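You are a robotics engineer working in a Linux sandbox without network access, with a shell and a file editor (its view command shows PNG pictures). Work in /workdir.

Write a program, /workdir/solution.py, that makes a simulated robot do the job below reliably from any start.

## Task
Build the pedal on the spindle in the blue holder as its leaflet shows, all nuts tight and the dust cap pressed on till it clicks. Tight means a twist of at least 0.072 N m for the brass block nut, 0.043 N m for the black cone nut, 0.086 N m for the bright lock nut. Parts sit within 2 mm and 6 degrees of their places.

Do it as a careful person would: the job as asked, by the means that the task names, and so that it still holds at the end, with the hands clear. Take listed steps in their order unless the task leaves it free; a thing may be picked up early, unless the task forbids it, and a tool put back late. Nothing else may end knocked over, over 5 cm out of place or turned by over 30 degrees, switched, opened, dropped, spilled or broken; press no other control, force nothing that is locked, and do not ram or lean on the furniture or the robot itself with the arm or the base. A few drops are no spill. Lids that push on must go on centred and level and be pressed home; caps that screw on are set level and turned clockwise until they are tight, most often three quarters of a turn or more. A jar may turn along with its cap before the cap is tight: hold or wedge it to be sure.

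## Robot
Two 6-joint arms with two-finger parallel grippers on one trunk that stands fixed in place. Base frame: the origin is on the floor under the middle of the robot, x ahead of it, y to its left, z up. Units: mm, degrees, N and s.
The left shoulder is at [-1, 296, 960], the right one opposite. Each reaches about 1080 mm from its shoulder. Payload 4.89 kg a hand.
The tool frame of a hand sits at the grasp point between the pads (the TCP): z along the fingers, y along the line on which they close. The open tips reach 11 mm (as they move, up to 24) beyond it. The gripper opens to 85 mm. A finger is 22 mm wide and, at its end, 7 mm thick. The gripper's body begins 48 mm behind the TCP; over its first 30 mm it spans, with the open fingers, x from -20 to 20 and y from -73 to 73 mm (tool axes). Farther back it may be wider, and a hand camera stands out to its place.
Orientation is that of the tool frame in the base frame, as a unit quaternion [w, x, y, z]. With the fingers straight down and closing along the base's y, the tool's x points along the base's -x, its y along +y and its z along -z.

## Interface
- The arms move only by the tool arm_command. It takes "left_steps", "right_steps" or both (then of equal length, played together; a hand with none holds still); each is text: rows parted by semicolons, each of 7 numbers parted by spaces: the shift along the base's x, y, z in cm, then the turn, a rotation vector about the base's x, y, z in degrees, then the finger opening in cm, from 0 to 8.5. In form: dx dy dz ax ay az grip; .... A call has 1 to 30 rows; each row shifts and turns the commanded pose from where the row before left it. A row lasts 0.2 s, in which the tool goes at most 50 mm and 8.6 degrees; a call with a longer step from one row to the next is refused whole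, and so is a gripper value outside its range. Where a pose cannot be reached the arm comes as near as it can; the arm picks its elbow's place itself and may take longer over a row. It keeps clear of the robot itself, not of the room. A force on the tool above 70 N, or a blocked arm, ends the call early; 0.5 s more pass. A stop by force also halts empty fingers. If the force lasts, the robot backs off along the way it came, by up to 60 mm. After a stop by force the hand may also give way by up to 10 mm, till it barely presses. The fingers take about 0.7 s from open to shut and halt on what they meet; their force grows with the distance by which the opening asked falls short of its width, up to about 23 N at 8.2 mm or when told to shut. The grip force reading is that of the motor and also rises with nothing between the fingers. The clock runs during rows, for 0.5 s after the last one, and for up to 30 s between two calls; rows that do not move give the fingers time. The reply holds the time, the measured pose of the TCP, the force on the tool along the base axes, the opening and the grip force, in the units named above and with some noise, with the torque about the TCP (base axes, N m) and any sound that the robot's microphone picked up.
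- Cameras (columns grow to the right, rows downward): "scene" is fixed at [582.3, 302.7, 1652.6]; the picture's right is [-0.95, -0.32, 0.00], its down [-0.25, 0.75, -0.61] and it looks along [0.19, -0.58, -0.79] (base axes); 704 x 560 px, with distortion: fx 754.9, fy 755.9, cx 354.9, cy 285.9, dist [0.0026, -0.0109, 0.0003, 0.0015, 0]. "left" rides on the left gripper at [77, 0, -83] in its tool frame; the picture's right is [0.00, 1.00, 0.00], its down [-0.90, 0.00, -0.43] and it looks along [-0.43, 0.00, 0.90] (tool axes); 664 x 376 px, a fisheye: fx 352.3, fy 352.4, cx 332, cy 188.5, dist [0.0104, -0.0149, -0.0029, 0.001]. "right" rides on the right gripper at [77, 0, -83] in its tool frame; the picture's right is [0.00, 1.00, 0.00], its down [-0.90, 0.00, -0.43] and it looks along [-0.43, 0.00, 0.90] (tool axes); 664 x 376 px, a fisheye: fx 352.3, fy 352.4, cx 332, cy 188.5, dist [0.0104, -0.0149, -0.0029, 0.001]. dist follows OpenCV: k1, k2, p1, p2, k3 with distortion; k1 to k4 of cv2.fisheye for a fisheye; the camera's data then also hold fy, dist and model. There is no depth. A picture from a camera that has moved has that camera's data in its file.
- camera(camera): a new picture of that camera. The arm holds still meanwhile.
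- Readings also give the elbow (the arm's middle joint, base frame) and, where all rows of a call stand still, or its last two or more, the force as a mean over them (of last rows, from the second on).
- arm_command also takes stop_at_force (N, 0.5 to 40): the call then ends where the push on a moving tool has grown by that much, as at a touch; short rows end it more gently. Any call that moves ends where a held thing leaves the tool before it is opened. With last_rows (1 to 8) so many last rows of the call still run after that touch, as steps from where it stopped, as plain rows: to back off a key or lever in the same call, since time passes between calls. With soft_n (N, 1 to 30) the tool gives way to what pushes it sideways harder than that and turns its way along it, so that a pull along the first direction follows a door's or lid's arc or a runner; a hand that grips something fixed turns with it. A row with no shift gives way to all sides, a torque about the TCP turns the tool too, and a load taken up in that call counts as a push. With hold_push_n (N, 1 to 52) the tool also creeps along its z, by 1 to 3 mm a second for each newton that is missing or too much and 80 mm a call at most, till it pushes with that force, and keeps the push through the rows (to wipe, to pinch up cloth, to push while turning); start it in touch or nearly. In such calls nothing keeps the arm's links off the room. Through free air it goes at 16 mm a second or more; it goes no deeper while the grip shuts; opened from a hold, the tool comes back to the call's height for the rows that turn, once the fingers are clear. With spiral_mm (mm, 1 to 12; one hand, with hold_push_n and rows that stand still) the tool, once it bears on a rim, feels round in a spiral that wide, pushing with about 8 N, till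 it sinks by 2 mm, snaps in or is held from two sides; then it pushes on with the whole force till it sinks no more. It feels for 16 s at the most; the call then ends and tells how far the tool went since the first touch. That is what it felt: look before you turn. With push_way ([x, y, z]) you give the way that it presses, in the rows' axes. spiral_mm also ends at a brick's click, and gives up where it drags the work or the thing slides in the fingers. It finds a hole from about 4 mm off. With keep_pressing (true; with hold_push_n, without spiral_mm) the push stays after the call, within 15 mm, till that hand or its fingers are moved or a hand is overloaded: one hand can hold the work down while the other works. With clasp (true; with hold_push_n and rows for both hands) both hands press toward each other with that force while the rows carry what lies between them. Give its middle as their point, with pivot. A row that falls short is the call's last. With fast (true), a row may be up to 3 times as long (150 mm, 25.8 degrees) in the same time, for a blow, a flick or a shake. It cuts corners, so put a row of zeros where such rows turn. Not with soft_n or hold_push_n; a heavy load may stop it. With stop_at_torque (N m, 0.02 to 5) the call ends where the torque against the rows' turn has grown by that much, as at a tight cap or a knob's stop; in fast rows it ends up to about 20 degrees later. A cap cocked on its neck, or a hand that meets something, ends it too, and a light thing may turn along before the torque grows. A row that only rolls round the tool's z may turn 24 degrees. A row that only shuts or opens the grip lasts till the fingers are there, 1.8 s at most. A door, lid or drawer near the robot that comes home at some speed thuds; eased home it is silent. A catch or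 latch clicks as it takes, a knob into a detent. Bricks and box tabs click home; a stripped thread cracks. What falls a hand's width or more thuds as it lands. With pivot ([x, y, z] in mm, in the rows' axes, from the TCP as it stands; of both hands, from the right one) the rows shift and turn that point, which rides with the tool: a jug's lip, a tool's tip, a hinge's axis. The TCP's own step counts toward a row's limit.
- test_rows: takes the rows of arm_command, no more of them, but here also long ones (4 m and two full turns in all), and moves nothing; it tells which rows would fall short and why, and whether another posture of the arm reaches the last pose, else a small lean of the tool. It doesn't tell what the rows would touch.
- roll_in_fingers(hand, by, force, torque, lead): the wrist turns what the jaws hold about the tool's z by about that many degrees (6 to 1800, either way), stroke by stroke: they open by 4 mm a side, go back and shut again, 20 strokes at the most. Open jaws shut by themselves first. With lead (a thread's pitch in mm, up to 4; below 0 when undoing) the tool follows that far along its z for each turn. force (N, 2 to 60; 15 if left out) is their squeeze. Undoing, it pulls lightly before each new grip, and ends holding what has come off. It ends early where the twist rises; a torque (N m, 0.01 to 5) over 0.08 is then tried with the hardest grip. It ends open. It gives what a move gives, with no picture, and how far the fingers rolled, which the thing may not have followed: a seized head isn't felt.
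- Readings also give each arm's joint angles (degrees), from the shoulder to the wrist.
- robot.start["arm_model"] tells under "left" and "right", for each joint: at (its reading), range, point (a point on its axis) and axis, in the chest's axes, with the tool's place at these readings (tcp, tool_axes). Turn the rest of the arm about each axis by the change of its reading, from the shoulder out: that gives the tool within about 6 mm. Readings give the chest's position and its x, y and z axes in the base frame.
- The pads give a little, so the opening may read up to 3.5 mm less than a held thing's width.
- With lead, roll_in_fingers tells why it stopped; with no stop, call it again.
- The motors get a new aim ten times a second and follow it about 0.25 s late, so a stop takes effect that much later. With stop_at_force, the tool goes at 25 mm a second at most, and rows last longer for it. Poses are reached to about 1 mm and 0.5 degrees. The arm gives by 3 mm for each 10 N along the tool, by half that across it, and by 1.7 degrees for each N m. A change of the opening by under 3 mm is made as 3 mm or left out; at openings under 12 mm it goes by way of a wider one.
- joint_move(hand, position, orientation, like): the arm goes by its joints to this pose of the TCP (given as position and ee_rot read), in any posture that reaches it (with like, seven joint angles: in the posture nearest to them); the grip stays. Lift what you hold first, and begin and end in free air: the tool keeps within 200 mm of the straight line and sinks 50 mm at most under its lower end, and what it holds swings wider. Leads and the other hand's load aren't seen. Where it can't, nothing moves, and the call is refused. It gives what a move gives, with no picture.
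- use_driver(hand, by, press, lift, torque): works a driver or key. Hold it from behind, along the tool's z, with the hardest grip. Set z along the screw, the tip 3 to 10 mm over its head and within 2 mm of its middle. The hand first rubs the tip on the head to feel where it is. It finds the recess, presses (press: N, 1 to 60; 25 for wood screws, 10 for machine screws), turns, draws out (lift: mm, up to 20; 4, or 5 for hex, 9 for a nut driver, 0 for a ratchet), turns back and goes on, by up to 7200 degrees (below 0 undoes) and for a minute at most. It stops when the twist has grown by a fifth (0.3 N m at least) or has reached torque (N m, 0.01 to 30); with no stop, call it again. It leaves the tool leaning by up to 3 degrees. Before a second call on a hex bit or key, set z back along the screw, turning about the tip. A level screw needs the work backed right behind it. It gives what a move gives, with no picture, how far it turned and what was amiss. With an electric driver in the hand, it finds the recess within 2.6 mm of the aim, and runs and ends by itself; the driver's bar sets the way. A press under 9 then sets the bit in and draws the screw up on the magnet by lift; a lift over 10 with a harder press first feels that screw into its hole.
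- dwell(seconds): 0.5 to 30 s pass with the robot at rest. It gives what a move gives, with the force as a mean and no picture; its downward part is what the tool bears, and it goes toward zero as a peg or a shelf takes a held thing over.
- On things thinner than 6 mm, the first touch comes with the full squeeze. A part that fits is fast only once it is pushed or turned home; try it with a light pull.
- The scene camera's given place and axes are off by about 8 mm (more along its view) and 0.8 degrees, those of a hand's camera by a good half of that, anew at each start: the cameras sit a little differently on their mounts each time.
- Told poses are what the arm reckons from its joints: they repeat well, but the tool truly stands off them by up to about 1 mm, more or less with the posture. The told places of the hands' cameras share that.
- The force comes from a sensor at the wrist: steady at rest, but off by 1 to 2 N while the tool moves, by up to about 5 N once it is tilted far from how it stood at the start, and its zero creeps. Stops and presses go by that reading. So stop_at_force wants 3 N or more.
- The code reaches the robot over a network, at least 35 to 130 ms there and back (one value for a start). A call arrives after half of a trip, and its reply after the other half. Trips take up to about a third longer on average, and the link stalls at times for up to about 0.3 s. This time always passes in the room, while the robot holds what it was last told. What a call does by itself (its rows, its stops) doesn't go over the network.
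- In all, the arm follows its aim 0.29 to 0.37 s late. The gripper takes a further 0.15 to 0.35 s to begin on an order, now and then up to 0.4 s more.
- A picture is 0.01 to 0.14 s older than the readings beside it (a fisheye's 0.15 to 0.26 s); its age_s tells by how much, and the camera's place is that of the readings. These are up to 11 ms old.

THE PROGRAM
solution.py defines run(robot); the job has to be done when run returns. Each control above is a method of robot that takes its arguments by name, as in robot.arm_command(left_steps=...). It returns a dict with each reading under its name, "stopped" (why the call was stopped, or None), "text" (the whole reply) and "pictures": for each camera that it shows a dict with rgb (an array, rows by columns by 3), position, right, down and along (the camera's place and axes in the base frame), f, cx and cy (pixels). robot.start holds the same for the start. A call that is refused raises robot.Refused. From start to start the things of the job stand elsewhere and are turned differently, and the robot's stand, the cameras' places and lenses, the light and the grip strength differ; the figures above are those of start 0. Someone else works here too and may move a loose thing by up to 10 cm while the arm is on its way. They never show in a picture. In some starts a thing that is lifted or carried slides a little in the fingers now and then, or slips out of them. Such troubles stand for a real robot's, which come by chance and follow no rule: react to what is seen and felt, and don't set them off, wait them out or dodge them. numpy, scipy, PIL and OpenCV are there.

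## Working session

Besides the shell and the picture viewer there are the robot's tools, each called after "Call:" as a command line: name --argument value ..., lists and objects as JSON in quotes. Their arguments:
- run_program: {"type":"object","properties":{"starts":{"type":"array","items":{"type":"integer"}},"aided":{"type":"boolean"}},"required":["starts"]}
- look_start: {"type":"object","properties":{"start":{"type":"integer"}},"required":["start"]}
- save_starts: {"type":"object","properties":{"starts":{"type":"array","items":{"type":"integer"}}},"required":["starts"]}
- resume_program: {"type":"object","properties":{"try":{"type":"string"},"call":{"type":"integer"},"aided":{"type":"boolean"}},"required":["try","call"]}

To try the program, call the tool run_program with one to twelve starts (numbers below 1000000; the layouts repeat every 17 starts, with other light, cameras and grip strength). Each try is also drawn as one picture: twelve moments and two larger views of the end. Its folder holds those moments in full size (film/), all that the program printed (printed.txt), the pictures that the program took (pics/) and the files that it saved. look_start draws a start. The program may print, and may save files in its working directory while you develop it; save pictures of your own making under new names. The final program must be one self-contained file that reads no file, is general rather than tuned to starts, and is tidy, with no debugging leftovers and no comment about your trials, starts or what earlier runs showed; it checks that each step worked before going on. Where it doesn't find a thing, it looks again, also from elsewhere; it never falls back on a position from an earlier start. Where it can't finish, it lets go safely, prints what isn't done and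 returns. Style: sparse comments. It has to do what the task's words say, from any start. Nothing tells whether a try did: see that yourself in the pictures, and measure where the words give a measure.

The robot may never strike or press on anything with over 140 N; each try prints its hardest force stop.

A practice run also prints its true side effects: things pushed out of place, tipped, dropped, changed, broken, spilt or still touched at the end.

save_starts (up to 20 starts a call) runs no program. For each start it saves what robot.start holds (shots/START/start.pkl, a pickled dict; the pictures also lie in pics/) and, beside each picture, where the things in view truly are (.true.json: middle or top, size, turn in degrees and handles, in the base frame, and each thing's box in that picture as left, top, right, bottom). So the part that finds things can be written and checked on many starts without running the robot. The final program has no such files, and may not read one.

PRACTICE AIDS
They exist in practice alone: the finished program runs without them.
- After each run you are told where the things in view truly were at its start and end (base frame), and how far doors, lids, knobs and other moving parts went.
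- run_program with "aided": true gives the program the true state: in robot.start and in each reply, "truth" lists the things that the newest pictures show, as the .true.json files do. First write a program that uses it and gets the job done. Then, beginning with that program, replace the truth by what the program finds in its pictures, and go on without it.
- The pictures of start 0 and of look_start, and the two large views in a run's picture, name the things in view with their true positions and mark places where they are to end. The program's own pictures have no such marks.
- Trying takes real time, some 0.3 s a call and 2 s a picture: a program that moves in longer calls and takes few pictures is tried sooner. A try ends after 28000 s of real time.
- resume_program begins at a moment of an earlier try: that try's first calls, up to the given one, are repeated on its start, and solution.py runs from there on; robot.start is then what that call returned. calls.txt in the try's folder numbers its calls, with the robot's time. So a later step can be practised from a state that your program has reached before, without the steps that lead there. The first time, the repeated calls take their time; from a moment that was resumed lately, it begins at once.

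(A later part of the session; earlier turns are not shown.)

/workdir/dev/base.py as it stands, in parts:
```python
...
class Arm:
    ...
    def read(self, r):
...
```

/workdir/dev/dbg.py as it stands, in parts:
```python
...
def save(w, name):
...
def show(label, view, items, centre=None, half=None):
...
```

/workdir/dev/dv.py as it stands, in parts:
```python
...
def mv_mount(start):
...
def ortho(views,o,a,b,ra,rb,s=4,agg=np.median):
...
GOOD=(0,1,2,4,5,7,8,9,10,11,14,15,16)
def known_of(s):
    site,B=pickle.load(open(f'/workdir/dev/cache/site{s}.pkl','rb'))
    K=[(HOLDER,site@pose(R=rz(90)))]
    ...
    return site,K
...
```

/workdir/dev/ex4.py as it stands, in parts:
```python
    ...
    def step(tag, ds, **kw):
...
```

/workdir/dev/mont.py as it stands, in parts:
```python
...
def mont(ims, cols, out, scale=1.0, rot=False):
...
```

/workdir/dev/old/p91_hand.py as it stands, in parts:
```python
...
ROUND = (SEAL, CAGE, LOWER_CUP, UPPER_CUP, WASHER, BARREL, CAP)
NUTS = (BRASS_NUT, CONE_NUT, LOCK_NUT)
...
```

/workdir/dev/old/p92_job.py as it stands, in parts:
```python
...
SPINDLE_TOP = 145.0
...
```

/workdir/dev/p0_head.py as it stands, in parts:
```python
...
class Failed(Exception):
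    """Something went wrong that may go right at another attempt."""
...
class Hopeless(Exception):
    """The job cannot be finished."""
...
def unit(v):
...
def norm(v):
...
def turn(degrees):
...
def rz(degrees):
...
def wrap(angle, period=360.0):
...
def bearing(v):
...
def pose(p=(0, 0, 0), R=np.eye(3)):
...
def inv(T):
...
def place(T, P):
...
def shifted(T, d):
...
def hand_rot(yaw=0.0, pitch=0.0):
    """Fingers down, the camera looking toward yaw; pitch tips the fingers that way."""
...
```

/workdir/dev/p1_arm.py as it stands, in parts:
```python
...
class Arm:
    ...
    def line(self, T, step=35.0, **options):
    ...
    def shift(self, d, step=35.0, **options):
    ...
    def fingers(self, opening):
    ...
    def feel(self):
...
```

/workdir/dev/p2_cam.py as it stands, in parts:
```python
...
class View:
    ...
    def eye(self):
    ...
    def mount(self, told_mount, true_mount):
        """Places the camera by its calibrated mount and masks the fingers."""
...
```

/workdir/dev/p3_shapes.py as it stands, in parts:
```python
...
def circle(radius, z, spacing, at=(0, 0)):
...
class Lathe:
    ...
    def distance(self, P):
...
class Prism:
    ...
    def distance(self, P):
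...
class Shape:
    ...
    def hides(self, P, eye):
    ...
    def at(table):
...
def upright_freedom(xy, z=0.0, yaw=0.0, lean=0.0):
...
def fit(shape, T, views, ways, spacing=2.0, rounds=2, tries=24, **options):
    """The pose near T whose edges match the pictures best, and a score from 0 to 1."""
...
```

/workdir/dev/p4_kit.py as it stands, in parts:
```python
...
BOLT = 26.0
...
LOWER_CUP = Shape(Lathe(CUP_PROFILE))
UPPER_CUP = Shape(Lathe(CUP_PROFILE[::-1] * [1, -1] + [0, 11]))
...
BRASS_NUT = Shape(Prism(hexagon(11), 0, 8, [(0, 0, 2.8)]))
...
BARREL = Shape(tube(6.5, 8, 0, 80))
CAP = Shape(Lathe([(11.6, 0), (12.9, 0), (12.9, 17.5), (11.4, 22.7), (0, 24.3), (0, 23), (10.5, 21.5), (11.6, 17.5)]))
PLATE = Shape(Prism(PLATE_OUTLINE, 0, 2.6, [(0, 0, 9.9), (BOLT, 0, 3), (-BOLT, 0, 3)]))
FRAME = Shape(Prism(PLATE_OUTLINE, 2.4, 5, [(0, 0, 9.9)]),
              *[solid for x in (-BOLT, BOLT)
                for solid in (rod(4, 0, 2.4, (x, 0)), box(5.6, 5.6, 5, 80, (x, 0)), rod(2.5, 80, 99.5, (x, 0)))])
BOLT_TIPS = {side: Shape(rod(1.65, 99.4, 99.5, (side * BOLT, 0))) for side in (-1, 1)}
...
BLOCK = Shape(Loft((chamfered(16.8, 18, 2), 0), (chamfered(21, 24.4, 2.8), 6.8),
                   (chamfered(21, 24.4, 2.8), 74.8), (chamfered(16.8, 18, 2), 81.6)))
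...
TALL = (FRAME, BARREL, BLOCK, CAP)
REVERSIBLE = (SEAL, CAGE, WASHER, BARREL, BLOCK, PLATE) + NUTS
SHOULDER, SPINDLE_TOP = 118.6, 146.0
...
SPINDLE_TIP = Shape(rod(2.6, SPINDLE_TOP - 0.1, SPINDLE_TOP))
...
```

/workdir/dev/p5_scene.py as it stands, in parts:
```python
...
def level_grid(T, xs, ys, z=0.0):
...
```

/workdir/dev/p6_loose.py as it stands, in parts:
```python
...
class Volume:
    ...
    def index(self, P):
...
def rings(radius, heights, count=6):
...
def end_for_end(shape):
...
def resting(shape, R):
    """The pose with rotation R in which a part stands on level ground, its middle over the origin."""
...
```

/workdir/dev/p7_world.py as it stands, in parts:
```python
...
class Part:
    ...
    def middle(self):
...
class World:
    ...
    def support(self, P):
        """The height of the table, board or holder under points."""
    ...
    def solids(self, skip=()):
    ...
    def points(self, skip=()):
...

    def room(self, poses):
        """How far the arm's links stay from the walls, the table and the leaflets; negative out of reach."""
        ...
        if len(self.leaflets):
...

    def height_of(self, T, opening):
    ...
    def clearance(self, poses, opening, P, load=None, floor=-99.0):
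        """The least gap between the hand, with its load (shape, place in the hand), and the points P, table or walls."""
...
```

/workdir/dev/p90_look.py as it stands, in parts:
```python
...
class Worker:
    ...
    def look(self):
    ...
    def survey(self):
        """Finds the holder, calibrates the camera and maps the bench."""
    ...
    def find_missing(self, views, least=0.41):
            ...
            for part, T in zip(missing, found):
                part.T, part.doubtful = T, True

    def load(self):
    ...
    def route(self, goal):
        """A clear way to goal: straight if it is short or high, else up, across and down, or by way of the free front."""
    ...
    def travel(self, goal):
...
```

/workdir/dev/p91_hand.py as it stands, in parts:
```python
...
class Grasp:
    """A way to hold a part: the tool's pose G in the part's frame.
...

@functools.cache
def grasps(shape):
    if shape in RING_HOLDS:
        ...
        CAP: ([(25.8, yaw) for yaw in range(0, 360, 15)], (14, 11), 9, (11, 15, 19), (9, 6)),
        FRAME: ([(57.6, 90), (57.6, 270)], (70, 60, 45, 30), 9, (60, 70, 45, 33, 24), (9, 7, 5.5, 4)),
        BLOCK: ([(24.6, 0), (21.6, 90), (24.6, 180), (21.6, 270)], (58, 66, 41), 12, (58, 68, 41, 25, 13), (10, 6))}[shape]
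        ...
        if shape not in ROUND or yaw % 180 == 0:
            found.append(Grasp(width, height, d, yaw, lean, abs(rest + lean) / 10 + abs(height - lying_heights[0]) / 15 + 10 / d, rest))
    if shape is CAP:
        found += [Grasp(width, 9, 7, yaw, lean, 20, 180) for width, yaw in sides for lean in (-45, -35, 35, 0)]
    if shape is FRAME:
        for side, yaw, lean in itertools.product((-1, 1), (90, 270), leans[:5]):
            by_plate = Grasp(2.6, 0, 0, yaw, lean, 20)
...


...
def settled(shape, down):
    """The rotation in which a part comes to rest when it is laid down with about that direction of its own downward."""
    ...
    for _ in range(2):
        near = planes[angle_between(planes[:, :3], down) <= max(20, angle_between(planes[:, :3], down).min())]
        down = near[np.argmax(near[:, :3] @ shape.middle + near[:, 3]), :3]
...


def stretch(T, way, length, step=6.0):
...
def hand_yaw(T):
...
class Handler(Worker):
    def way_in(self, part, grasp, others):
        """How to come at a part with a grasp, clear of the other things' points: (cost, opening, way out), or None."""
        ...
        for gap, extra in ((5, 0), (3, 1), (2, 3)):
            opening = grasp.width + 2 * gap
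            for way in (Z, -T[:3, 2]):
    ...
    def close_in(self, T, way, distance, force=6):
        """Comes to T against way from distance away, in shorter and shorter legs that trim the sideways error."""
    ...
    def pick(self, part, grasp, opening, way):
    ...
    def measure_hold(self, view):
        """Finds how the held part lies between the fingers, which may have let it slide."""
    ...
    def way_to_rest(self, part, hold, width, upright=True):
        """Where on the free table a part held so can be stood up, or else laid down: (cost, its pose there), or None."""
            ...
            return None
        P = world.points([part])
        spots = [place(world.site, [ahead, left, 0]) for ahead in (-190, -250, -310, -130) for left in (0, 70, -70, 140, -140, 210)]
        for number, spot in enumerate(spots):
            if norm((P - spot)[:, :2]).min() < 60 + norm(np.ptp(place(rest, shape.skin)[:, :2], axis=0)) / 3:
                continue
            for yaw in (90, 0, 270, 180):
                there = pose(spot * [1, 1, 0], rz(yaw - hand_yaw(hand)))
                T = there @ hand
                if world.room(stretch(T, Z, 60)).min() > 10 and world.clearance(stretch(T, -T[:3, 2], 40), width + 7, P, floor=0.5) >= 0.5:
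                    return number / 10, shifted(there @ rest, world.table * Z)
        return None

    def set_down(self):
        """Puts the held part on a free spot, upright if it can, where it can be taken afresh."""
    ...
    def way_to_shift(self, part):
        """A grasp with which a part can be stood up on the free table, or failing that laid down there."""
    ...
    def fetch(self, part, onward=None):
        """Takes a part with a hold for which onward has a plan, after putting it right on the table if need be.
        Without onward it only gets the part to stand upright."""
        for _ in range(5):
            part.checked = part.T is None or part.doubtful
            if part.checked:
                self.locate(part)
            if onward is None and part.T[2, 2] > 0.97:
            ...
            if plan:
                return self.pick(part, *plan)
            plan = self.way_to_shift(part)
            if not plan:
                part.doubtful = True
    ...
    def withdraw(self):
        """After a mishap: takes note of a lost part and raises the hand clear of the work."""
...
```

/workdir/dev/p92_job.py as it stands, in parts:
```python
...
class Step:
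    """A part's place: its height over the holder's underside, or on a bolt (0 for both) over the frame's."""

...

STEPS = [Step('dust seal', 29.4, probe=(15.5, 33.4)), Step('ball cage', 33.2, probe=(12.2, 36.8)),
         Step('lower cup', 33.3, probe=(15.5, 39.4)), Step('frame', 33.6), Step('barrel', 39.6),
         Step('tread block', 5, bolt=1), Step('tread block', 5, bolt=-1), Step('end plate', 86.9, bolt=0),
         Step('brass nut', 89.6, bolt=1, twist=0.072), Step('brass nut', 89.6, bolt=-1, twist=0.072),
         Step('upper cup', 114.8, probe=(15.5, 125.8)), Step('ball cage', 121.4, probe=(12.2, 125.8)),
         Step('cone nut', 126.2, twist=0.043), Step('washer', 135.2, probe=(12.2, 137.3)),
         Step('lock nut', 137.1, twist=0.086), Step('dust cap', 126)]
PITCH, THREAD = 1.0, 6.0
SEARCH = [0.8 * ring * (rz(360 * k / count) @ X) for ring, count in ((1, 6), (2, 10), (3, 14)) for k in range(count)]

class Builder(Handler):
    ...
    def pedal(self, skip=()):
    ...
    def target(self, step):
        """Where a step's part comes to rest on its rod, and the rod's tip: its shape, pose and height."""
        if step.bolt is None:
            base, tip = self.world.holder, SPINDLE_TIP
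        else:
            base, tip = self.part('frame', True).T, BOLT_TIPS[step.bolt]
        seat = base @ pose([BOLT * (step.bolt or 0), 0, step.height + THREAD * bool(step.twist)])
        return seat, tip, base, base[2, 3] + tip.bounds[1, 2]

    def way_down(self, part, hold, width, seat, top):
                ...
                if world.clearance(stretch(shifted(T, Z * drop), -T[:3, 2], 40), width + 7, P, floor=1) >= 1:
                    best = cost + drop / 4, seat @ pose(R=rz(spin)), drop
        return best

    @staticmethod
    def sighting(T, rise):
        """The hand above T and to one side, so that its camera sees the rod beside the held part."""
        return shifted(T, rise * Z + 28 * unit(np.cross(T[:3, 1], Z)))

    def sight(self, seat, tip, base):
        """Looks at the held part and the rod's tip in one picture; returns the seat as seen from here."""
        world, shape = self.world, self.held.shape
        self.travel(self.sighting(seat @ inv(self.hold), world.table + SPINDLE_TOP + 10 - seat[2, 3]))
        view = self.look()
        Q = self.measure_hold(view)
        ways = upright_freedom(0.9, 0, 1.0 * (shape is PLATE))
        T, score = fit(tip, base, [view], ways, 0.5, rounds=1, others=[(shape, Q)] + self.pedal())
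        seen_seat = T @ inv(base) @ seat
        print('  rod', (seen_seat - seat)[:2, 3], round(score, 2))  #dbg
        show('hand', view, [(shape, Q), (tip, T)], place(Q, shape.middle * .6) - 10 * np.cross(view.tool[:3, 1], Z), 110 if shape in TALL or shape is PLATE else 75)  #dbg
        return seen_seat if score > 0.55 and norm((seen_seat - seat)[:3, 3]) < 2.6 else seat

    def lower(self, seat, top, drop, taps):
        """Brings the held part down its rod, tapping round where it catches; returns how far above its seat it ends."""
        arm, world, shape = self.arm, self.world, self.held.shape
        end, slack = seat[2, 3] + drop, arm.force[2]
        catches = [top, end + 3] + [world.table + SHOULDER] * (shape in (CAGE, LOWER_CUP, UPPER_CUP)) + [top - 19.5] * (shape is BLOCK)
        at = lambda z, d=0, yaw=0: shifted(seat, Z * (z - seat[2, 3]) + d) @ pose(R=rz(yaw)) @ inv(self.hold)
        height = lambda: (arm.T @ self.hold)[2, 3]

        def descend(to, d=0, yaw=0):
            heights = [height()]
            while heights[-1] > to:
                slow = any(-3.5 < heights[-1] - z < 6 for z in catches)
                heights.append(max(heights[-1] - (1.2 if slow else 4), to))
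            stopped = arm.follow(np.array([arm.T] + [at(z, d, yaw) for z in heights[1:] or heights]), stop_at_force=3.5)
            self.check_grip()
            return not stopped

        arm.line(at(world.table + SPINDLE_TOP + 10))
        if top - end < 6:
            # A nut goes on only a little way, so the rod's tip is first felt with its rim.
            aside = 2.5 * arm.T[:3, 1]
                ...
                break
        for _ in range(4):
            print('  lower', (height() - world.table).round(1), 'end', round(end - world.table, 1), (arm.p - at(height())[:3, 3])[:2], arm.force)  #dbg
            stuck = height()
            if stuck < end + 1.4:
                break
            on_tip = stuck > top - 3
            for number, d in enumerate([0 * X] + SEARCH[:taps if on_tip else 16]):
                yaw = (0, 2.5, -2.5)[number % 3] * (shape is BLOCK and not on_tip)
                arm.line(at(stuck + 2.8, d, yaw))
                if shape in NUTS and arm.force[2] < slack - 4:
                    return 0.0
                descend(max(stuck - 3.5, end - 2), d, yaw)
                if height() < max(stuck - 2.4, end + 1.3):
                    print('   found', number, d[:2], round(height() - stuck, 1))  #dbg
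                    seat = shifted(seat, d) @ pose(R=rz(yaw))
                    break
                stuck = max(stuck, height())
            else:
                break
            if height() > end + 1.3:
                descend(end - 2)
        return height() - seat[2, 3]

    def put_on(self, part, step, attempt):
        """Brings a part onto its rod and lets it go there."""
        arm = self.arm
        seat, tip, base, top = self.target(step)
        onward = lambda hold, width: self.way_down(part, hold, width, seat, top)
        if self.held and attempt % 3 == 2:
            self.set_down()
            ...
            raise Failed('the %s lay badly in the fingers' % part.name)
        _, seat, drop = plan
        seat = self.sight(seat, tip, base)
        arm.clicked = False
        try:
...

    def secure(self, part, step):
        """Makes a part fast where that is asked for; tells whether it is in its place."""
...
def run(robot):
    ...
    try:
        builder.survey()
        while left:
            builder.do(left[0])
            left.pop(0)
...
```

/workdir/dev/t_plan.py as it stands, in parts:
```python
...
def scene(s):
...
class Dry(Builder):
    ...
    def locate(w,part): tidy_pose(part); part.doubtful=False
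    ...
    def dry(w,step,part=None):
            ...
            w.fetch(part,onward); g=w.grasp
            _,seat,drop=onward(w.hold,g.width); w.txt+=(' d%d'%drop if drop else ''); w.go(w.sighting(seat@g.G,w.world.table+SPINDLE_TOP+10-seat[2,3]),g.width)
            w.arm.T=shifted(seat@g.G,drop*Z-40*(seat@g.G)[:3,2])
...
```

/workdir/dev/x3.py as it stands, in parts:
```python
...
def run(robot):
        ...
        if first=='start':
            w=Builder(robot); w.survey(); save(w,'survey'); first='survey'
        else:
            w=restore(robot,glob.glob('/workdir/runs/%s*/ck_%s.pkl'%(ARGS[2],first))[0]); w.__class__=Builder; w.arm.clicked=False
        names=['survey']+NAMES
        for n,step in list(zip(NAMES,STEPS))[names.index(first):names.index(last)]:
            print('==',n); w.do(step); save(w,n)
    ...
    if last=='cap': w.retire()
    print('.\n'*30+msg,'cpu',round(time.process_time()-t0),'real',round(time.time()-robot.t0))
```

```bash
cd /workdir/dev; cat > t_why.py <<'E'
from t_plan import *
import collections
def plot(w,part,S=2.2,half=100):
    world=w.world; c=part.middle; im=np.full((int(2*half*S),)*2+(3,),255,np.uint8)
    for Pn,red in ((world.points([part]),0),(place(part.T,part.shape.skin),1)):
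        Pn=Pn[(Pn[:,2]<world.table+150)]; Pn=Pn[np.argsort(Pn[:,2])]
        for p in Pn[norm((Pn-c)[:,:2])<half*1.5]:
            h=np.clip((p[2]-world.table)/100,0,1)**.5
            col=(0,0,255) if red else tuple(int(x) for x in cv2.applyColorMap(np.uint8([[255*(1-h)]]),cv2.COLORMAP_VIRIDIS)[0,0])
            cv2.circle(im,(int((half-(p[1]-c[1]))*S),int((half-(p[0]-c[0]))*S)),1,col,-1)
    return im
if __name__=='__main__':
  ims=[]
  for s,name,k in ((1,'tread block',1),(4,'frame',0),(14,'frame',0),(15,'dust cap',0),(8,'frame',0),(5,'frame',0)):
    builtins.print=lambda *a,**k: None
    w=scene(s); world=w.world; builtins.print=P
    part=[p for p in world.parts if p.name==name][k]; ims.append(plot(w,part))
    loc=place(inv(world.site),part.middle); sk=place(part.T,part.shape.skin)
    print(s,name,'site xyz',loc.round(),'axis',(world.site[:3,:3].T@part.T[:3,2]).round(2),'x',(world.site[:3,:3].T@part.T[:3,0]).round(2),'lowest',(sk[:,2]-world.support(sk)).min().round(1))
    why=collections.Counter(); start=part.T; others=world.points([part]); others=others[norm(others-part.middle)<330]
    for part.T in [start]+[start@end_for_end(part.shape)]*(part.shape in REVERSIBLE):
      for g in grasps(part.shape):
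        T=part.T@g.G; k='P' if g.width<3 else ''
        if T[2,2]>-.45 or abs(T[2,1])>.5: continue
        if world.room(T)<0: why[k+'room']+=1
        elif world.clearance(T,g.width,others[:0])<.3: why[k+'table/wall']+=1
        elif world.clearance(T,g.width,others)<.3: why[k+'things']+=1
        elif not w.way_in(part,g,others): why[k+'way']+=1
        elif not w.way_to_rest(part,inv(g.G),g.width): why[k+'stand']+=1
        else: why[k+'ok']+=1
    print('   ',dict(why))
  mont(ims,3,'/workdir/pics/m.png')
E
python t_why.py
```

```text
1 tread block site xyz [53.  1. 14.] axis [-0.03 -1.    0.04] x [ 0.08 -0.05 -1.  ] lowest 1.2
    {'room': 66, 'table/wall': 46, 'things': 284}
4 frame site xyz [-29. 123.  12.] axis [ 0.05  1.   -0.02] x [ 1.   -0.05 -0.01] lowest -0.9
    {'table/wall': 64, 'things': 320, 'Proom': 5, 'Pthings': 5}
14 frame site xyz [-125.  -15.   10.] axis [ 0.95 -0.3  -0.08] x [-0.31 -0.94 -0.17] lowest -0.7
    {'table/wall': 152, 'room': 156, 'stand': 23, 'ok': 5, 'Pstand': 10}
15 dust cap site xyz [59. 63. 12.] axis [-0.07 -1.    0.02] x [0.   0.02 1.  ] lowest -1.3
    {'room': 59, 'table/wall': 42, 'stand': 48, 'things': 26}
8 frame site xyz [-46.  64.  23.] axis [ 0.79 -0.61  0.02] x [-0.61 -0.78  0.16] lowest -0.8
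    {'things': 318, 'table/wall': 44, 'stand': 19, 'way': 3, 'Pstand': 8, 'Pthings': 2}
5 frame site xyz [174. 153.  29.] axis [0.93 0.12 0.35] x [-0.07  0.99 -0.15] lowest -0.8
    {'room': 208, 'things': 8, 'ok': 14, 'stand': 81, 'way': 1, 'Pstand': 10}
```

View /workdir/pics/m.png

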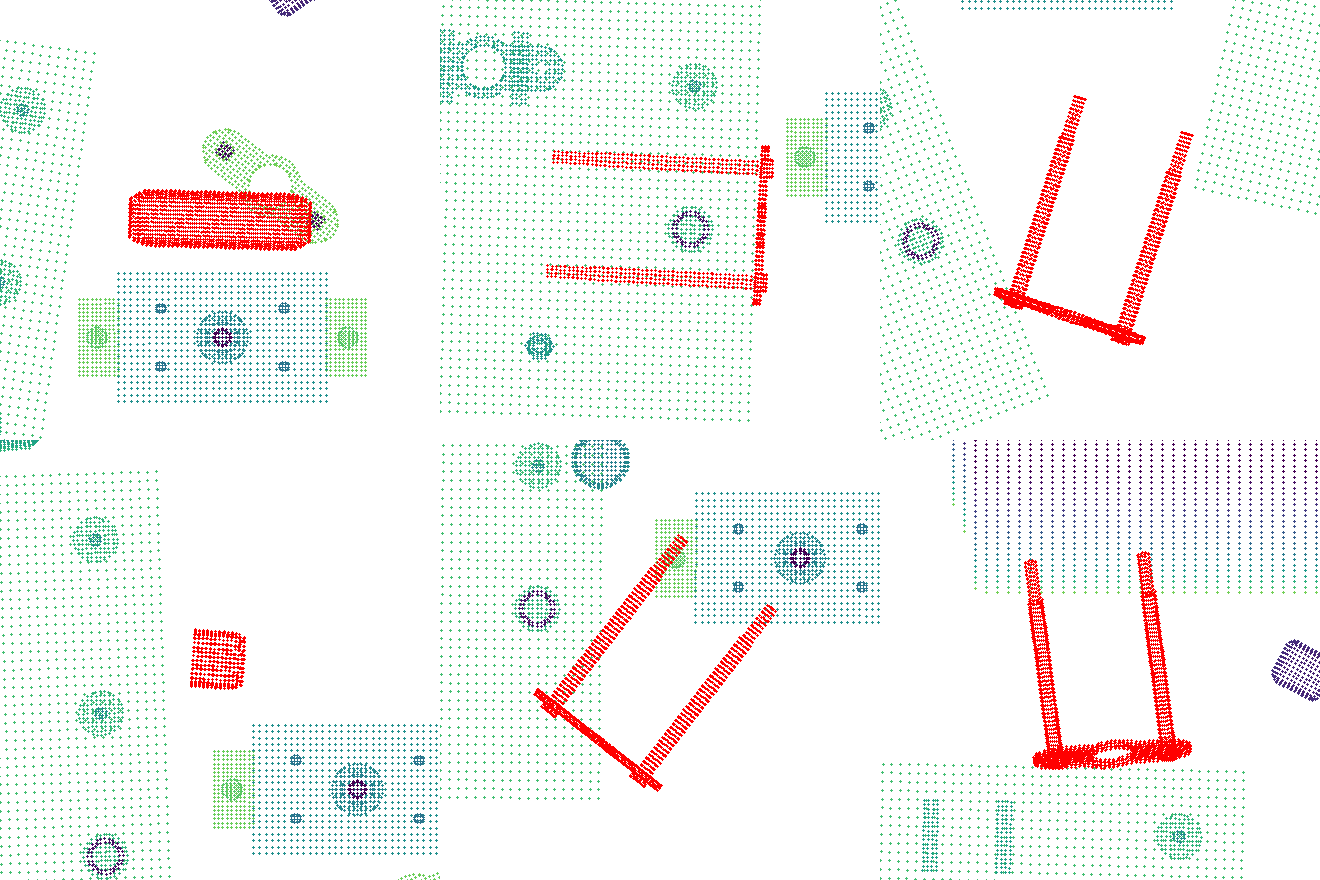

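```bash
cd /workdir/dev; python - <<'E'
s=open('p91_hand.py').read()
a=s.index("    if shape is FRAME:\n        for side, yaw, lean"); b=s.index("@functools.cache\ndef hull_of")
s=s[:a]+'''    width, middle, depth = {FRAME: (2.6, 3.7, -3), CAP: (23, 11.5, 4)}.get(shape, (shape.size[2], shape.middle[2], 1 if shape is BARREL else 3))
    for roll, yaw in itertools.product(range(0, 360, 15), (0, 180)):
        if shape is not FRAME or abs(wrap(roll, 180)) < 40:
            found.append(Grasp(width, 0, depth, yaw, 0, 20))
            found[-1].G, found[-1].kind = pose(middle * Z, rz(roll) @ turn(90 * X)) @ found[-1].G, (width, middle, depth, roll, yaw)
    return found


'''+s[b:]
s=s.replace("(60, 70, 45, 33, 24), (9, 7, 5.5, 4))","(60, 70, 45, 33, 24), (9, 7, 5.5, 4, 2))")
s=s.replace("+ 10 / d, rest))","+ 10 / d, rest, d < 3))")
s=s.replace("opening = grasp.width + 2 * gap","opening = min(grasp.width + 2 * gap, 85)")
open('p91_hand.py','w').write(s)
E
cat > t_a.py <<'E'
from t_plan import *
w=scene(15); w.__class__=Dry; part=w.part('dust cap'); world=w.world
w.pick(part,*w.way_to_shift(part)); w.set_down(); w.locate(part); print(part.T)
others=world.points([part])
for g in grasps(CAP):
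    T=part.T@g.G
    if g.kind[1]==19 and T[2,2]<-.45 and abs(g.pitch)<70:
        hand=shifted(np.eye(4),Z*(world.table+3))@g.G
        print(g.kind,g.pitch,round(world.room(T),1),round(world.clearance(T,g.width,others),1),bool(w.way_in(part,g,others)),round(world.height_of(hand,g.width+7),1),bool(w.way_to_rest(part,inv(g.G),g.width)))
E
python t_a.py
```

```text
  choose dust cap None
  choose dust cap (2.6, (25.8, 11, 9, -90, 0), 86, 35.8, array([0., 0., 1.]))
[[  -0.     -1.     -0.    635.21]
 [  -0.      0.     -1.   -252.46]
 [   1.      0.     -0.    753.11]
 [   0.      0.      0.      1.  ]]Traceback (most recent call last):
  File "/workdir/dev/t_a.py", line 9, in <module>
    print(g.kind,g.pitch,round(world.room(T),1),round(world.clearance(T,g.width,others),1),bool(w.way_in(part,g,others)),round(world.height_of(hand,g.width+7),1),bool(w.way_to_rest(part,inv(g.G),g.width)))
                         ~~~~~^^^^^^^^^^^^^^^^^
TypeError: type numpy.ndarray doesn't define __round__ method
```

```bash
cd /workdir/dev; sed -i 's/round(world.room(T),1)/round(float(world.room(T)),1)/' t_a.py; python t_a.py | tail -22
```

```text
  choose dust cap None
  choose dust cap (2.6, (25.8, 11, 9, -90, 0), 86, 35.8, array([0., 0., 1.]))
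[[  -0.     -1.     -0.    635.21]
 [  -0.      0.     -1.   -252.46]
 [   1.      0.     -0.    753.11]
 [   0.      0.      0.      1.  ]]
(25.8, 19, 9, -90, 30) -60.0 24.0 3.9 True 8.4 True
(25.8, 19, 9, -90, 45) -45.0 -17.1 3.9 False 6.8 True
(25.8, 19, 9, -90, 60) -30.0 -51.3 -21.1 False 6.3 True
(25.8, 19, 6, -90, 30) -60.0 25.3 6.9 True 6.7 True
(25.8, 19, 6, -90, 45) -45.0 -17.1 6.9 False 6.8 True
(25.8, 19, 6, -90, 60) -30.0 -52.8 -18.1 False 8.0 True
(25.8, 19, 9, 90, -30) 60.0 24.0 3.9 True -16.8 False
(25.8, 19, 9, 90, -45) 45.0 -17.1 3.9 False 6.8 True
(25.8, 19, 9, 90, -60) 30.0 -51.3 3.9 False 6.3 True
(25.8, 19, 6, 90, -30) 60.0 25.3 6.9 True -18.6 False
(25.8, 19, 6, 90, -45) 45.0 -17.1 6.9 False 6.8 True
(25.8, 19, 6, 90, -60) 30.0 -52.8 6.9 False 8.0 True
```

```bash
cd /workdir/dev; cat > t_a.py <<'E'
from dv import *
ims=[]
for s in (0,1,2,4,5,7,8,9,10,11,14,15):
    V,told,M=mv_mount(s); site,B=pickle.load(open(f'/workdir/dev/cache/site{s}.pkl','rb'))
    im=ortho(V,site[:3,3],-site[:3,0],-site[:3,1],(-300,560),(-480,420),s=.4)
    for a in (-400,-300,-200): cv2.line(im,(0,int((300-a)*.4)),(12,int((300-a)*.4)),(0,0,255))
    cv2.putText(im,'%d %s %d'%(s,site[:2,3].round(),bearing(site[:,0])),(3,340),0,.45,(0,255,255)); ims.append(im)
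mont(ims,4,'/workdir/pics/m.png')
E
python t_a.py
```

```text
(no output)
```

View /workdir/pics/m.png

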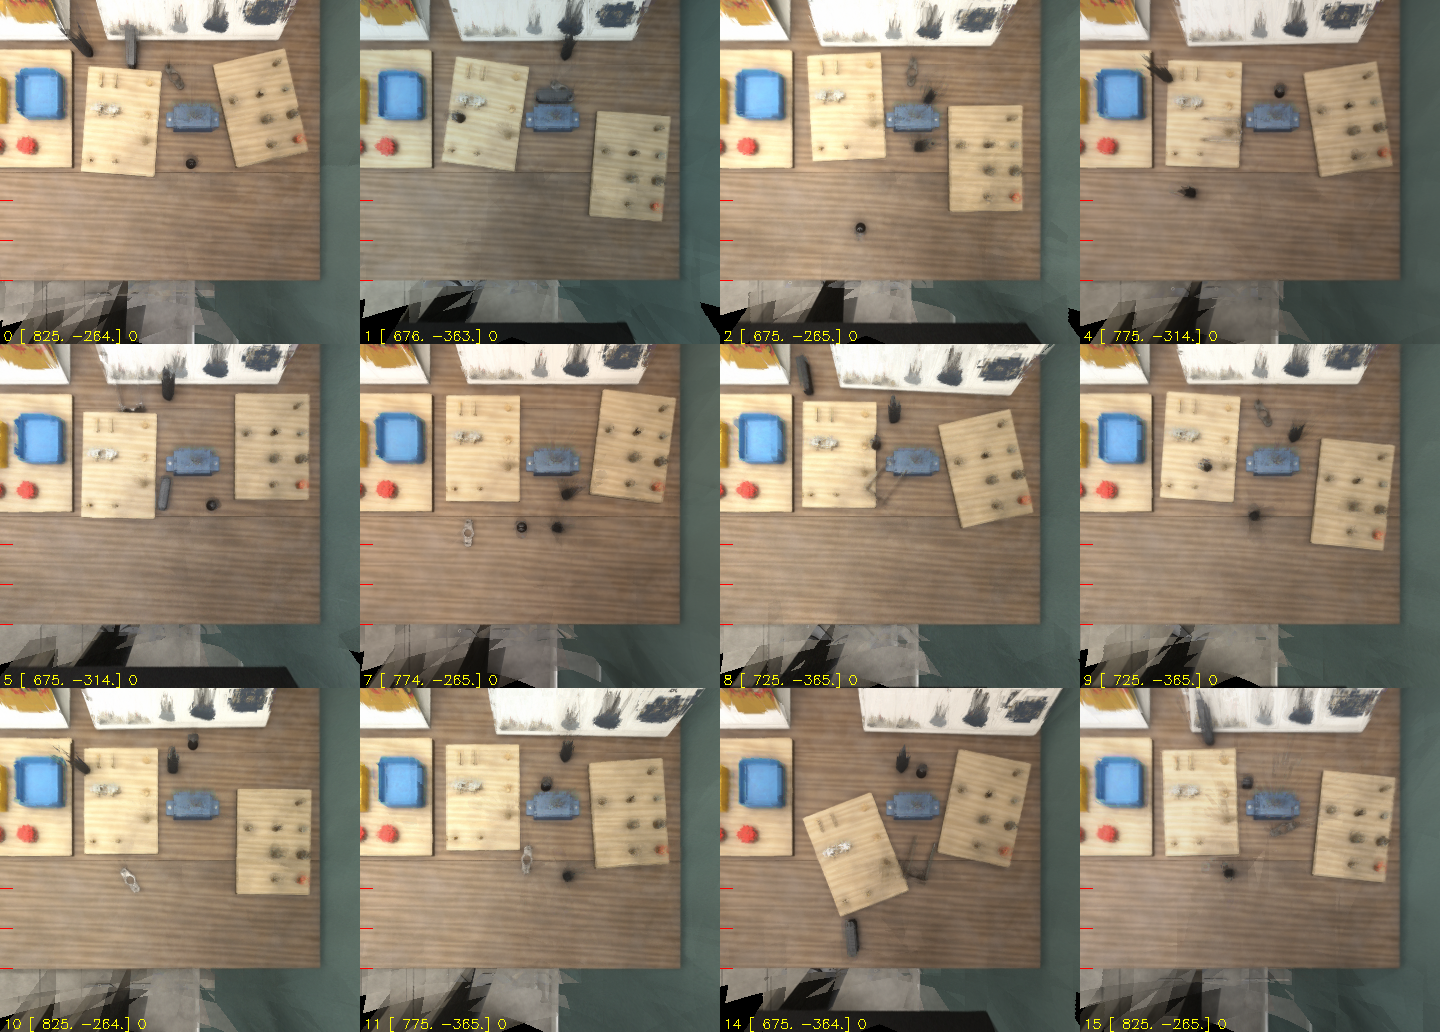

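```bash
cd /workdir/dev; python - <<'E'
s=open('p91_hand.py').read()
a=s.index("        P = world.points([part])\n        spots = "); b=s.index("    def set_down(")
s=s[:a]+'''        P = world.points([part])
        heading = 90 - hand_yaw(hand) if upright else 90 - bearing(rest[:, 2])
        for number, spot in enumerate(world.free_spots(part)[:10]):
            for yaw in heading + np.array([0, -90, 180, 90] if upright else [0, 45, -45, 90]):
                there = pose(spot * [1, 1, 0], rz(yaw))
                T = there @ hand
                if world.room(stretch(T, Z, 60)).min() > 10 and world.clearance(stretch(T, -T[:3, 2], 40), width + 7, P, floor=0.5) >= 0.5:
                    return number / 10, shifted(there @ rest, world.table * Z)
        return None

'''+s[b:]
open('p91_hand.py','w').write(s)
s=open('p7_world.py').read()
s=s.replace('''    def room(self''','''    def free_spots(self, part):
        """Places on the table in front of the holder, those with most room round them first."""
        spots = level_grid(self.site, np.arange(-320, -120, 45), np.arange(-90, 300, 45)).reshape(-1, 3)
        P = self.points([part])
        free = cKDTree(P[:, :2]).query(spots[:, :2])[0]
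        tall = cKDTree(P[P[:, 2] > self.table + 27, :2]).query(spots[:, :2])[0]
        worth = np.minimum(free, 100) + np.minimum(tall, 170) - norm(spots - place(self.site, [-180, 60, 0])) / 5
        return [spots[i] for i in np.argsort(-worth) if free[i] > 62 and spots[i, 0] > 385]

    def room(self''')
open('p7_world.py','w').write(s)
E
(timeout 550 python t_plan.py 0 1 4 5 > /tmp/a.txt 2>&1 & timeout 550 python t_plan.py 8 14 15 16 > /tmp/b.txt 2>&1; wait); cat /tmp/a.txt /tmp/b.txt
```

```text
0 41s pre tread block 60/24.6/58/10 stand | block@0 -30/21.6/58/10 stand 0/24.6/58/12
1 73s pre tread block !NONE | block@87 0/81.6/40.8/3 lay 0/81.6/40.8/3 lay 0/81.6/40.8/3 lay 0/81.6/40.8/3 lay 0/81.6/40.8/3 lay !NONE
4 38s frame@91 30/57.6/45/2
5 42s pre tread block 45/24.6/25/6 stand | frame@69 60/57.6/60/9 stand 0/57.6/70/9
8 66s pre tread block -45/21.6/41/10 stand | frame@89 -90/57.6/70/7 lay 45/57.6/60/5.5 stand 0/57.6/70/9
14 45s pre tread block 30/24.6/58/6 stand | frame@94 45/57.6/33/4 stand 0/57.6/70/9
15 41s pre tread block 60/24.6/25/10 lay 30/24.6/58/6 stand | pre dust cap -90/25.8/11/9 lay 30/25.8/15/9 stand
16 51s frame@98 -90/57.6/60/2 lay 45/57.6/60/5.5 stand 0/57.6/70/9
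```

```bash
cd /workdir/dev; python - <<'E'
s=open('p91_hand.py').read()
s=s.replace("<= max(20, angle_between","<= max(35, angle_between")
open('p91_hand.py','w').write(s)

s=open('p92_job.py').read()
s=s.replace('''    """A part's place: its height over the holder's underside, or on a bolt (0 for both) over the frame's."""''','''    """A part's place: its height over the holder's underside, or on a bolt (0 for both) over the frame's."""''')
s=s.replace("probe=(15.5, 33.4)","probe=(17.5, 33.4)")
s=s.replace("Step('end plate', 86.9, bolt=0)","Step('end plate', PLATE_HEIGHT, bolt=0)")
s=s.replace("STEPS = [Step('dust seal'","PITCH, THREAD, PLATE_HEIGHT = 1.0, 6.0, 86.9\nSTEPS = [Step('dust seal'").replace("PITCH, THREAD = 1.0, 6.0\n","")
s=s.replace('''            base, tip = self.world.holder, SPINDLE_TIP
        else:
''','''            base, tip = self.world.holder, SPINDLE_TIP
        elif step.twist:
            base, tip = self.part('end plate', True).T @ pose(-PLATE_HEIGHT * Z), BOLT_TIPS[step.bolt]
        else:
''')
a=s.index("    @staticmethod\n    def sighting"); b=s.index("    def lower(")
s=s[:a]+'''    @staticmethod
    def sighting(T, rise, aside=28):
        """The hand above T and to one side, so that its camera sees the rod beside the held part."""
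        return shifted(T, rise * Z + aside * unit(np.cross(T[:3, 1], Z)))

    def sight(self, step, spin):
        """Looks at the held part and the rod's tip in one picture; returns the part's seat as seen from there."""
        world, shape, looks = self.world, self.held.shape, 0
        for aside in (28, 42, -30, 56, -44, 20):
            seat, tip, base, _ = self.target(step)
            T = self.sighting(seat @ spin @ inv(self.hold), world.table + SPINDLE_TOP + 10 - seat[2, 3], aside)
            around = place(inv(T @ self.hold) @ base, rings(3.5, [0]) + tip.solids[0].bounds.mean(0))
            hidden = shape.hides(around, place(inv(self.hold), self.mount[:3, 3])).any() and shape is not PLATE
            if (hidden and (looks or aside != 20)) or not self.route(T):
                continue
            self.travel(T)
            view, looks = self.look(), looks + 1
            held = [(shape, self.measure_hold(view))]
            if shape is BRASS_NUT:
                plate = self.part('end plate', True)
                T, score = fit(PLATE, plate.T, [view], upright_freedom(1, 0, 2.5), 1.1, others=held + self.pedal([plate]))
                print('  plate', (T - plate.T)[:2, 3], bearing(T[:, 0]).round(1), round(score, 2))  #dbg
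                plate.T = T if score > 0.5 else plate.T
                seat, tip, base, _ = self.target(step)
            ways = upright_freedom(0.9 if looks == 1 else 1.3, 0, 1.0 * (shape is PLATE))
            T, score = fit(tip, base, [view], ways, 0.5, rounds=1, others=held + self.pedal())
            off = norm((T @ inv(base) @ seat - seat)[:3, 3])
            print('  rod', aside, (T @ inv(base) @ seat - seat)[:2, 3], round(score, 2))  #dbg
            show('hand', view, held + [(tip, T)], place(held[0][1], shape.middle * .6) - aside * .36 * np.cross(view.tool[:3, 1], Z), 110 if shape in TALL or shape is PLATE else 75)  #dbg
            if score > 0.42 + 0.06 * off and off < 3.5:
                return T @ inv(base) @ seat @ spin
            if looks == 3:
                break
        if not looks:
            raise Failed('there is no clear way to the spindle')
        return seat @ spin

'''+s[b:]
s=s.replace("best = cost + drop / 4, seat @ pose(R=rz(spin)), drop","best = cost + drop / 4, pose(R=rz(spin)), drop")
s=s.replace('''        _, seat, drop = plan
        seat = self.sight(seat, tip, base)
''','''        seat, drop = self.sight(step, plan[1]), plan[2]
''')
s=s.replace('''        seat, tip, base, top = self.target(step)
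        onward''','''        seat, _, _, top = self.target(step)
        onward''')
a=s.index("        for _ in range(4):\n            print('  lower'"); b=s.index("    def put_on(")
s=s[:a]+'''        for _ in range(4):
            print('  lower', (height() - world.table).round(1), 'end', round(end - world.table, 1), (arm.p - at(height())[:3, 3])[:2], arm.force)  #dbg
            first = stuck = height()
            if stuck < end + 1.4:
                break
            on_tip = stuck > top - 3
            slides_home = shape in ROUND and shape not in TALL and abs(stuck - world.table - SHOULDER) > 3
            for number, d in enumerate([0 * X] + SEARCH[:taps if on_tip else 0 if slides_home else 16]):
                yaw = (0, 2.5, -2.5)[number % 3] * (shape is BLOCK and not on_tip)
                arm.line(at(stuck + 2.8, d, yaw))
                if shape in NUTS and arm.force[2] < slack[2] - 4:
                    return 0.0
                if number and not on_tip and (arm.force - slack) @ unit(d) < -3.5:
                    continue
                descend(max(stuck - 3.5, end - 2), d, yaw)
                if height() < max(stuck - 2.4, end + 1.3):
                    print('   found', number, d[:2], round(height() - stuck, 1))  #dbg
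                    seat = shifted(seat, d) @ pose(R=rz(yaw))
                    break
                stuck = np.clip(height(), stuck, first + 1)
            else:
                arm.line(at(stuck + 2.8))
                descend(end - 2)
                break
            if height() > end + 1.3:
                descend(end - 2)
        return height() - seat[2, 3]

'''+s[b:]
s=s.replace("end, slack = seat[2, 3] + drop, arm.force[2]","end, slack = seat[2, 3] + drop, arm.force")
s=s.replace('''    def secure(self''','''    def square_up(self):
        """Grips the pedal across its blocks, which turns it back from the holder's pins to the middle."""
        arm, holder = self.arm, self.world.holder
        T = pose(holder[:3, 3] + 116 * Z, hand_rot(bearing(holder[:, 0]) - 90))
        arm.fingers(85)
        self.travel(shifted(T, 32 * Z))
        if self.close_in(T, Z, 32, 4):
            arm.fingers(67)
            print('  square', arm.width, arm.force, arm.moment)  #dbg
            arm.feel()
            arm.fingers(85)
        arm.shift(45 * Z, step=12)
        for name, height in (('frame', None), ('end plate', None)):
            part = self.part(name, True)
            part.T = pose([*holder[:2, 3], part.T[2, 3]], rz(wrap(bearing(holder[:, 0]) - bearing(part.T[:, 0]), 180)) @ part.T[:3, :3])

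    def secure(self''')
open('p92_job.py','w').write(s)
E
grep -n "square_up\|def do\|def run" p92_job.py
```

```text
333:    def square_up(self):
357:    def do(self, step):
389:def run(robot):
```

```bash
cd /workdir/dev; python - <<'E'
s=open('p92_job.py').read()
a=s.index("        for name, height in (('frame', None)"); b=s.index("    def secure(self")
s=s[:a]+'''        for part in self.world.parts:
            if part.fitted:
                x, _, z = place(inv(holder), part.T[:3, 3])
                part.T = holder @ pose([BOLT * round(x / BOLT), 0, z])

'''+s[b:]
a=s.index("    def do(self"); b=s.index("def run(robot)")
s=s[:a]+'''    def persist(self, action, times):
        """Calls action with the number of the attempt until it goes through; tells whether it did."""
        for attempt in range(times):
            try:
                action(attempt)
                return True
            except Failed as trouble:
                print('Trying again:', trouble)
                self.withdraw()
        return False

    def prepare(self):
        """Stands up the blocks and the cap if they lie, before the pedal is in the way."""
        for part in self.world.parts:
            if part.shape in (BLOCK, CAP) and part.T is not None and part.T[2, 2] < 0.97:
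                self.persist(lambda attempt: self.fetch(part), 3)
                if self.held and not self.persist(lambda attempt: self.set_down(), 3):
                    raise Hopeless('the %s cannot be put down' % part.name)

    def do(self, step):
        part = self.part(step.name)

        def fit_part(attempt):
            if not part.fitted:
                self.put_on(part, step, attempt)
            if not self.secure(part, step):
                part.fitted, part.doubtful = False, True
                part.T = part.T if part.shape is CAP else None
                raise Failed('the %s is not in its place' % part.name)

        if not self.persist(fit_part, 12):
            raise Hopeless('the %s could not be fitted' % step.name)
        if part.shape is UPPER_CUP:
            self.persist(lambda attempt: self.square_up(), 2)

    def retire(self):
        """Puts down what is still held and takes the hand clear of the work."""
        if self.world.table is not None:
            self.withdraw()
            if self.held:
                self.persist(lambda attempt: self.set_down(), 3)
            self.persist(lambda attempt: self.travel(self.world.site @ pose([-200, 0, 250], hand_rot(0))), 3)


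'''+s[b:]
s=s.replace("        builder.survey()\n","        builder.survey()\n        builder.prepare()\n")
open('p92_job.py','w').write(s)

s=open('p91_hand.py').read()
s=s.replace('''        for _ in range(5):
            part.checked''','''        for _ in range(5):
            if self.held:
                self.set_down()
            part.checked''').replace('''            self.pick(part, *plan)
            self.set_down()
        raise''','''            self.pick(part, *plan)
        raise''')
open('p91_hand.py','w').write(s)

s=open('p90_look.py').read()
s=s.replace("                part.T, part.doubtful = T, True\n","                part.T, part.doubtful = T @ end_for_end(shape) if shape is BLOCK and T[2, 2] < 0 else T, True\n")
open('p90_look.py','w').write(s)
s=open('x3.py').read()
s=s.replace("save(w,'survey'); first='survey'","save(w,'survey'); first='survey'").replace("        names=['survey']+NAMES\n","        if first=='survey': w.prepare(); save(w,'prep'); first='prep'\n        names=['prep']+NAMES\n").replace("'.\\n'*30+msg","'.'*3000+'\\n'+msg")
open('x3.py','w').write(s)
E
sed -i 's/> 7200/> 16000/' dbg.py; sed -i 's/_,seat,drop=onward(w.hold,g.width);/_,spin,drop=onward(w.hold,g.width); seat=seat@spin;/' t_plan.py
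cat > t_mc.py <<'E'
from t_plan import *
from t_why import plot
builtins.print=lambda *a,**k: None
t_end=time.time()+float(sys.argv[3])
for seed in range(int(sys.argv[1]),int(sys.argv[2])):
    if time.time()>t_end: break
    rng=np.random.default_rng(seed); s=GOOD[rng.integers(len(GOOD))]; k=rng.integers(16)
    w=scene(s); w.__class__=Dry; world=w.world; t0=time.time()
    for step in STEPS[:k]:
        part=w.part(step.name); part.T=shifted(w.target(step)[0],-THREAD*Z*bool(step.twist)); part.fitted=True
    step=STEPS[k]; part=w.part(step.name); sh=part.shape; home=part.middle; others=world.points([part])
    for _ in range(200):
        t=np.clip(rng.uniform(-.3,1.3),0,1); at=home*(1-t)+world.site[:3,3]*t+rng.normal(size=3)*(40 if sh in TALL else 25)
        if sh in (FRAME,BLOCK,BARREL): R=settled(sh,[Y,-Y,X,-X][rng.integers(2 if sh is FRAME else 4)])
        elif sh in (CAP,LOWER_CUP,UPPER_CUP): R=[np.eye(3),turn(180*X),settled(sh,X)][rng.integers(3)]
        elif sh in NUTS and rng.random()<.35: R=settled(sh,Y)
        else: R=np.eye(3)
        T=shifted(resting(sh,rz(rng.uniform(0,360))@R),[*at[:2],world.support(at)])
        sk=place(T,sh.skin); sup=world.support(sk)
        if np.ptp(sup)==0 and sh.distance(place(inv(T),others[others[:,2]>sup[0]+1]),3).min()>1 and all(i@at-o>30 for i,o in world.walls) and place(inv(world.site),at)[0]<place(inv(world.site),world.leaflets)[:,0].min(): break
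    part.T=T; part.doubtful=True; im=plot(w,part,1.5); loc=place(inv(world.site),part.middle).round()
    txt=w.dry(step,part)
    if '!' in txt: cv2.putText(im,'%d %s'%(seed,txt[:30]),(3,14),0,.45,(0,0,0)); cv2.imwrite('/workdir/pics/mc_%03d.png'%seed,im)
    P(seed,'L',s,'step',k,loc,'%.0fs'%(time.time()-t0),txt,flush=True)
E
timeout 200 python t_plan.py 1; python mk.py x3.py start cap; (python t_mc.py 0 400 2400 > /tmp/mc.txt 2>&1 &) ; (sleep 300; top -b -n 1 | head -20 > /tmp/top.txt) > /dev/null 2>&1 &
```

```text
1 75s pre tread block !NONE | block@87 0/81.6/40.8/3 lay 30/24.6/68/6
```

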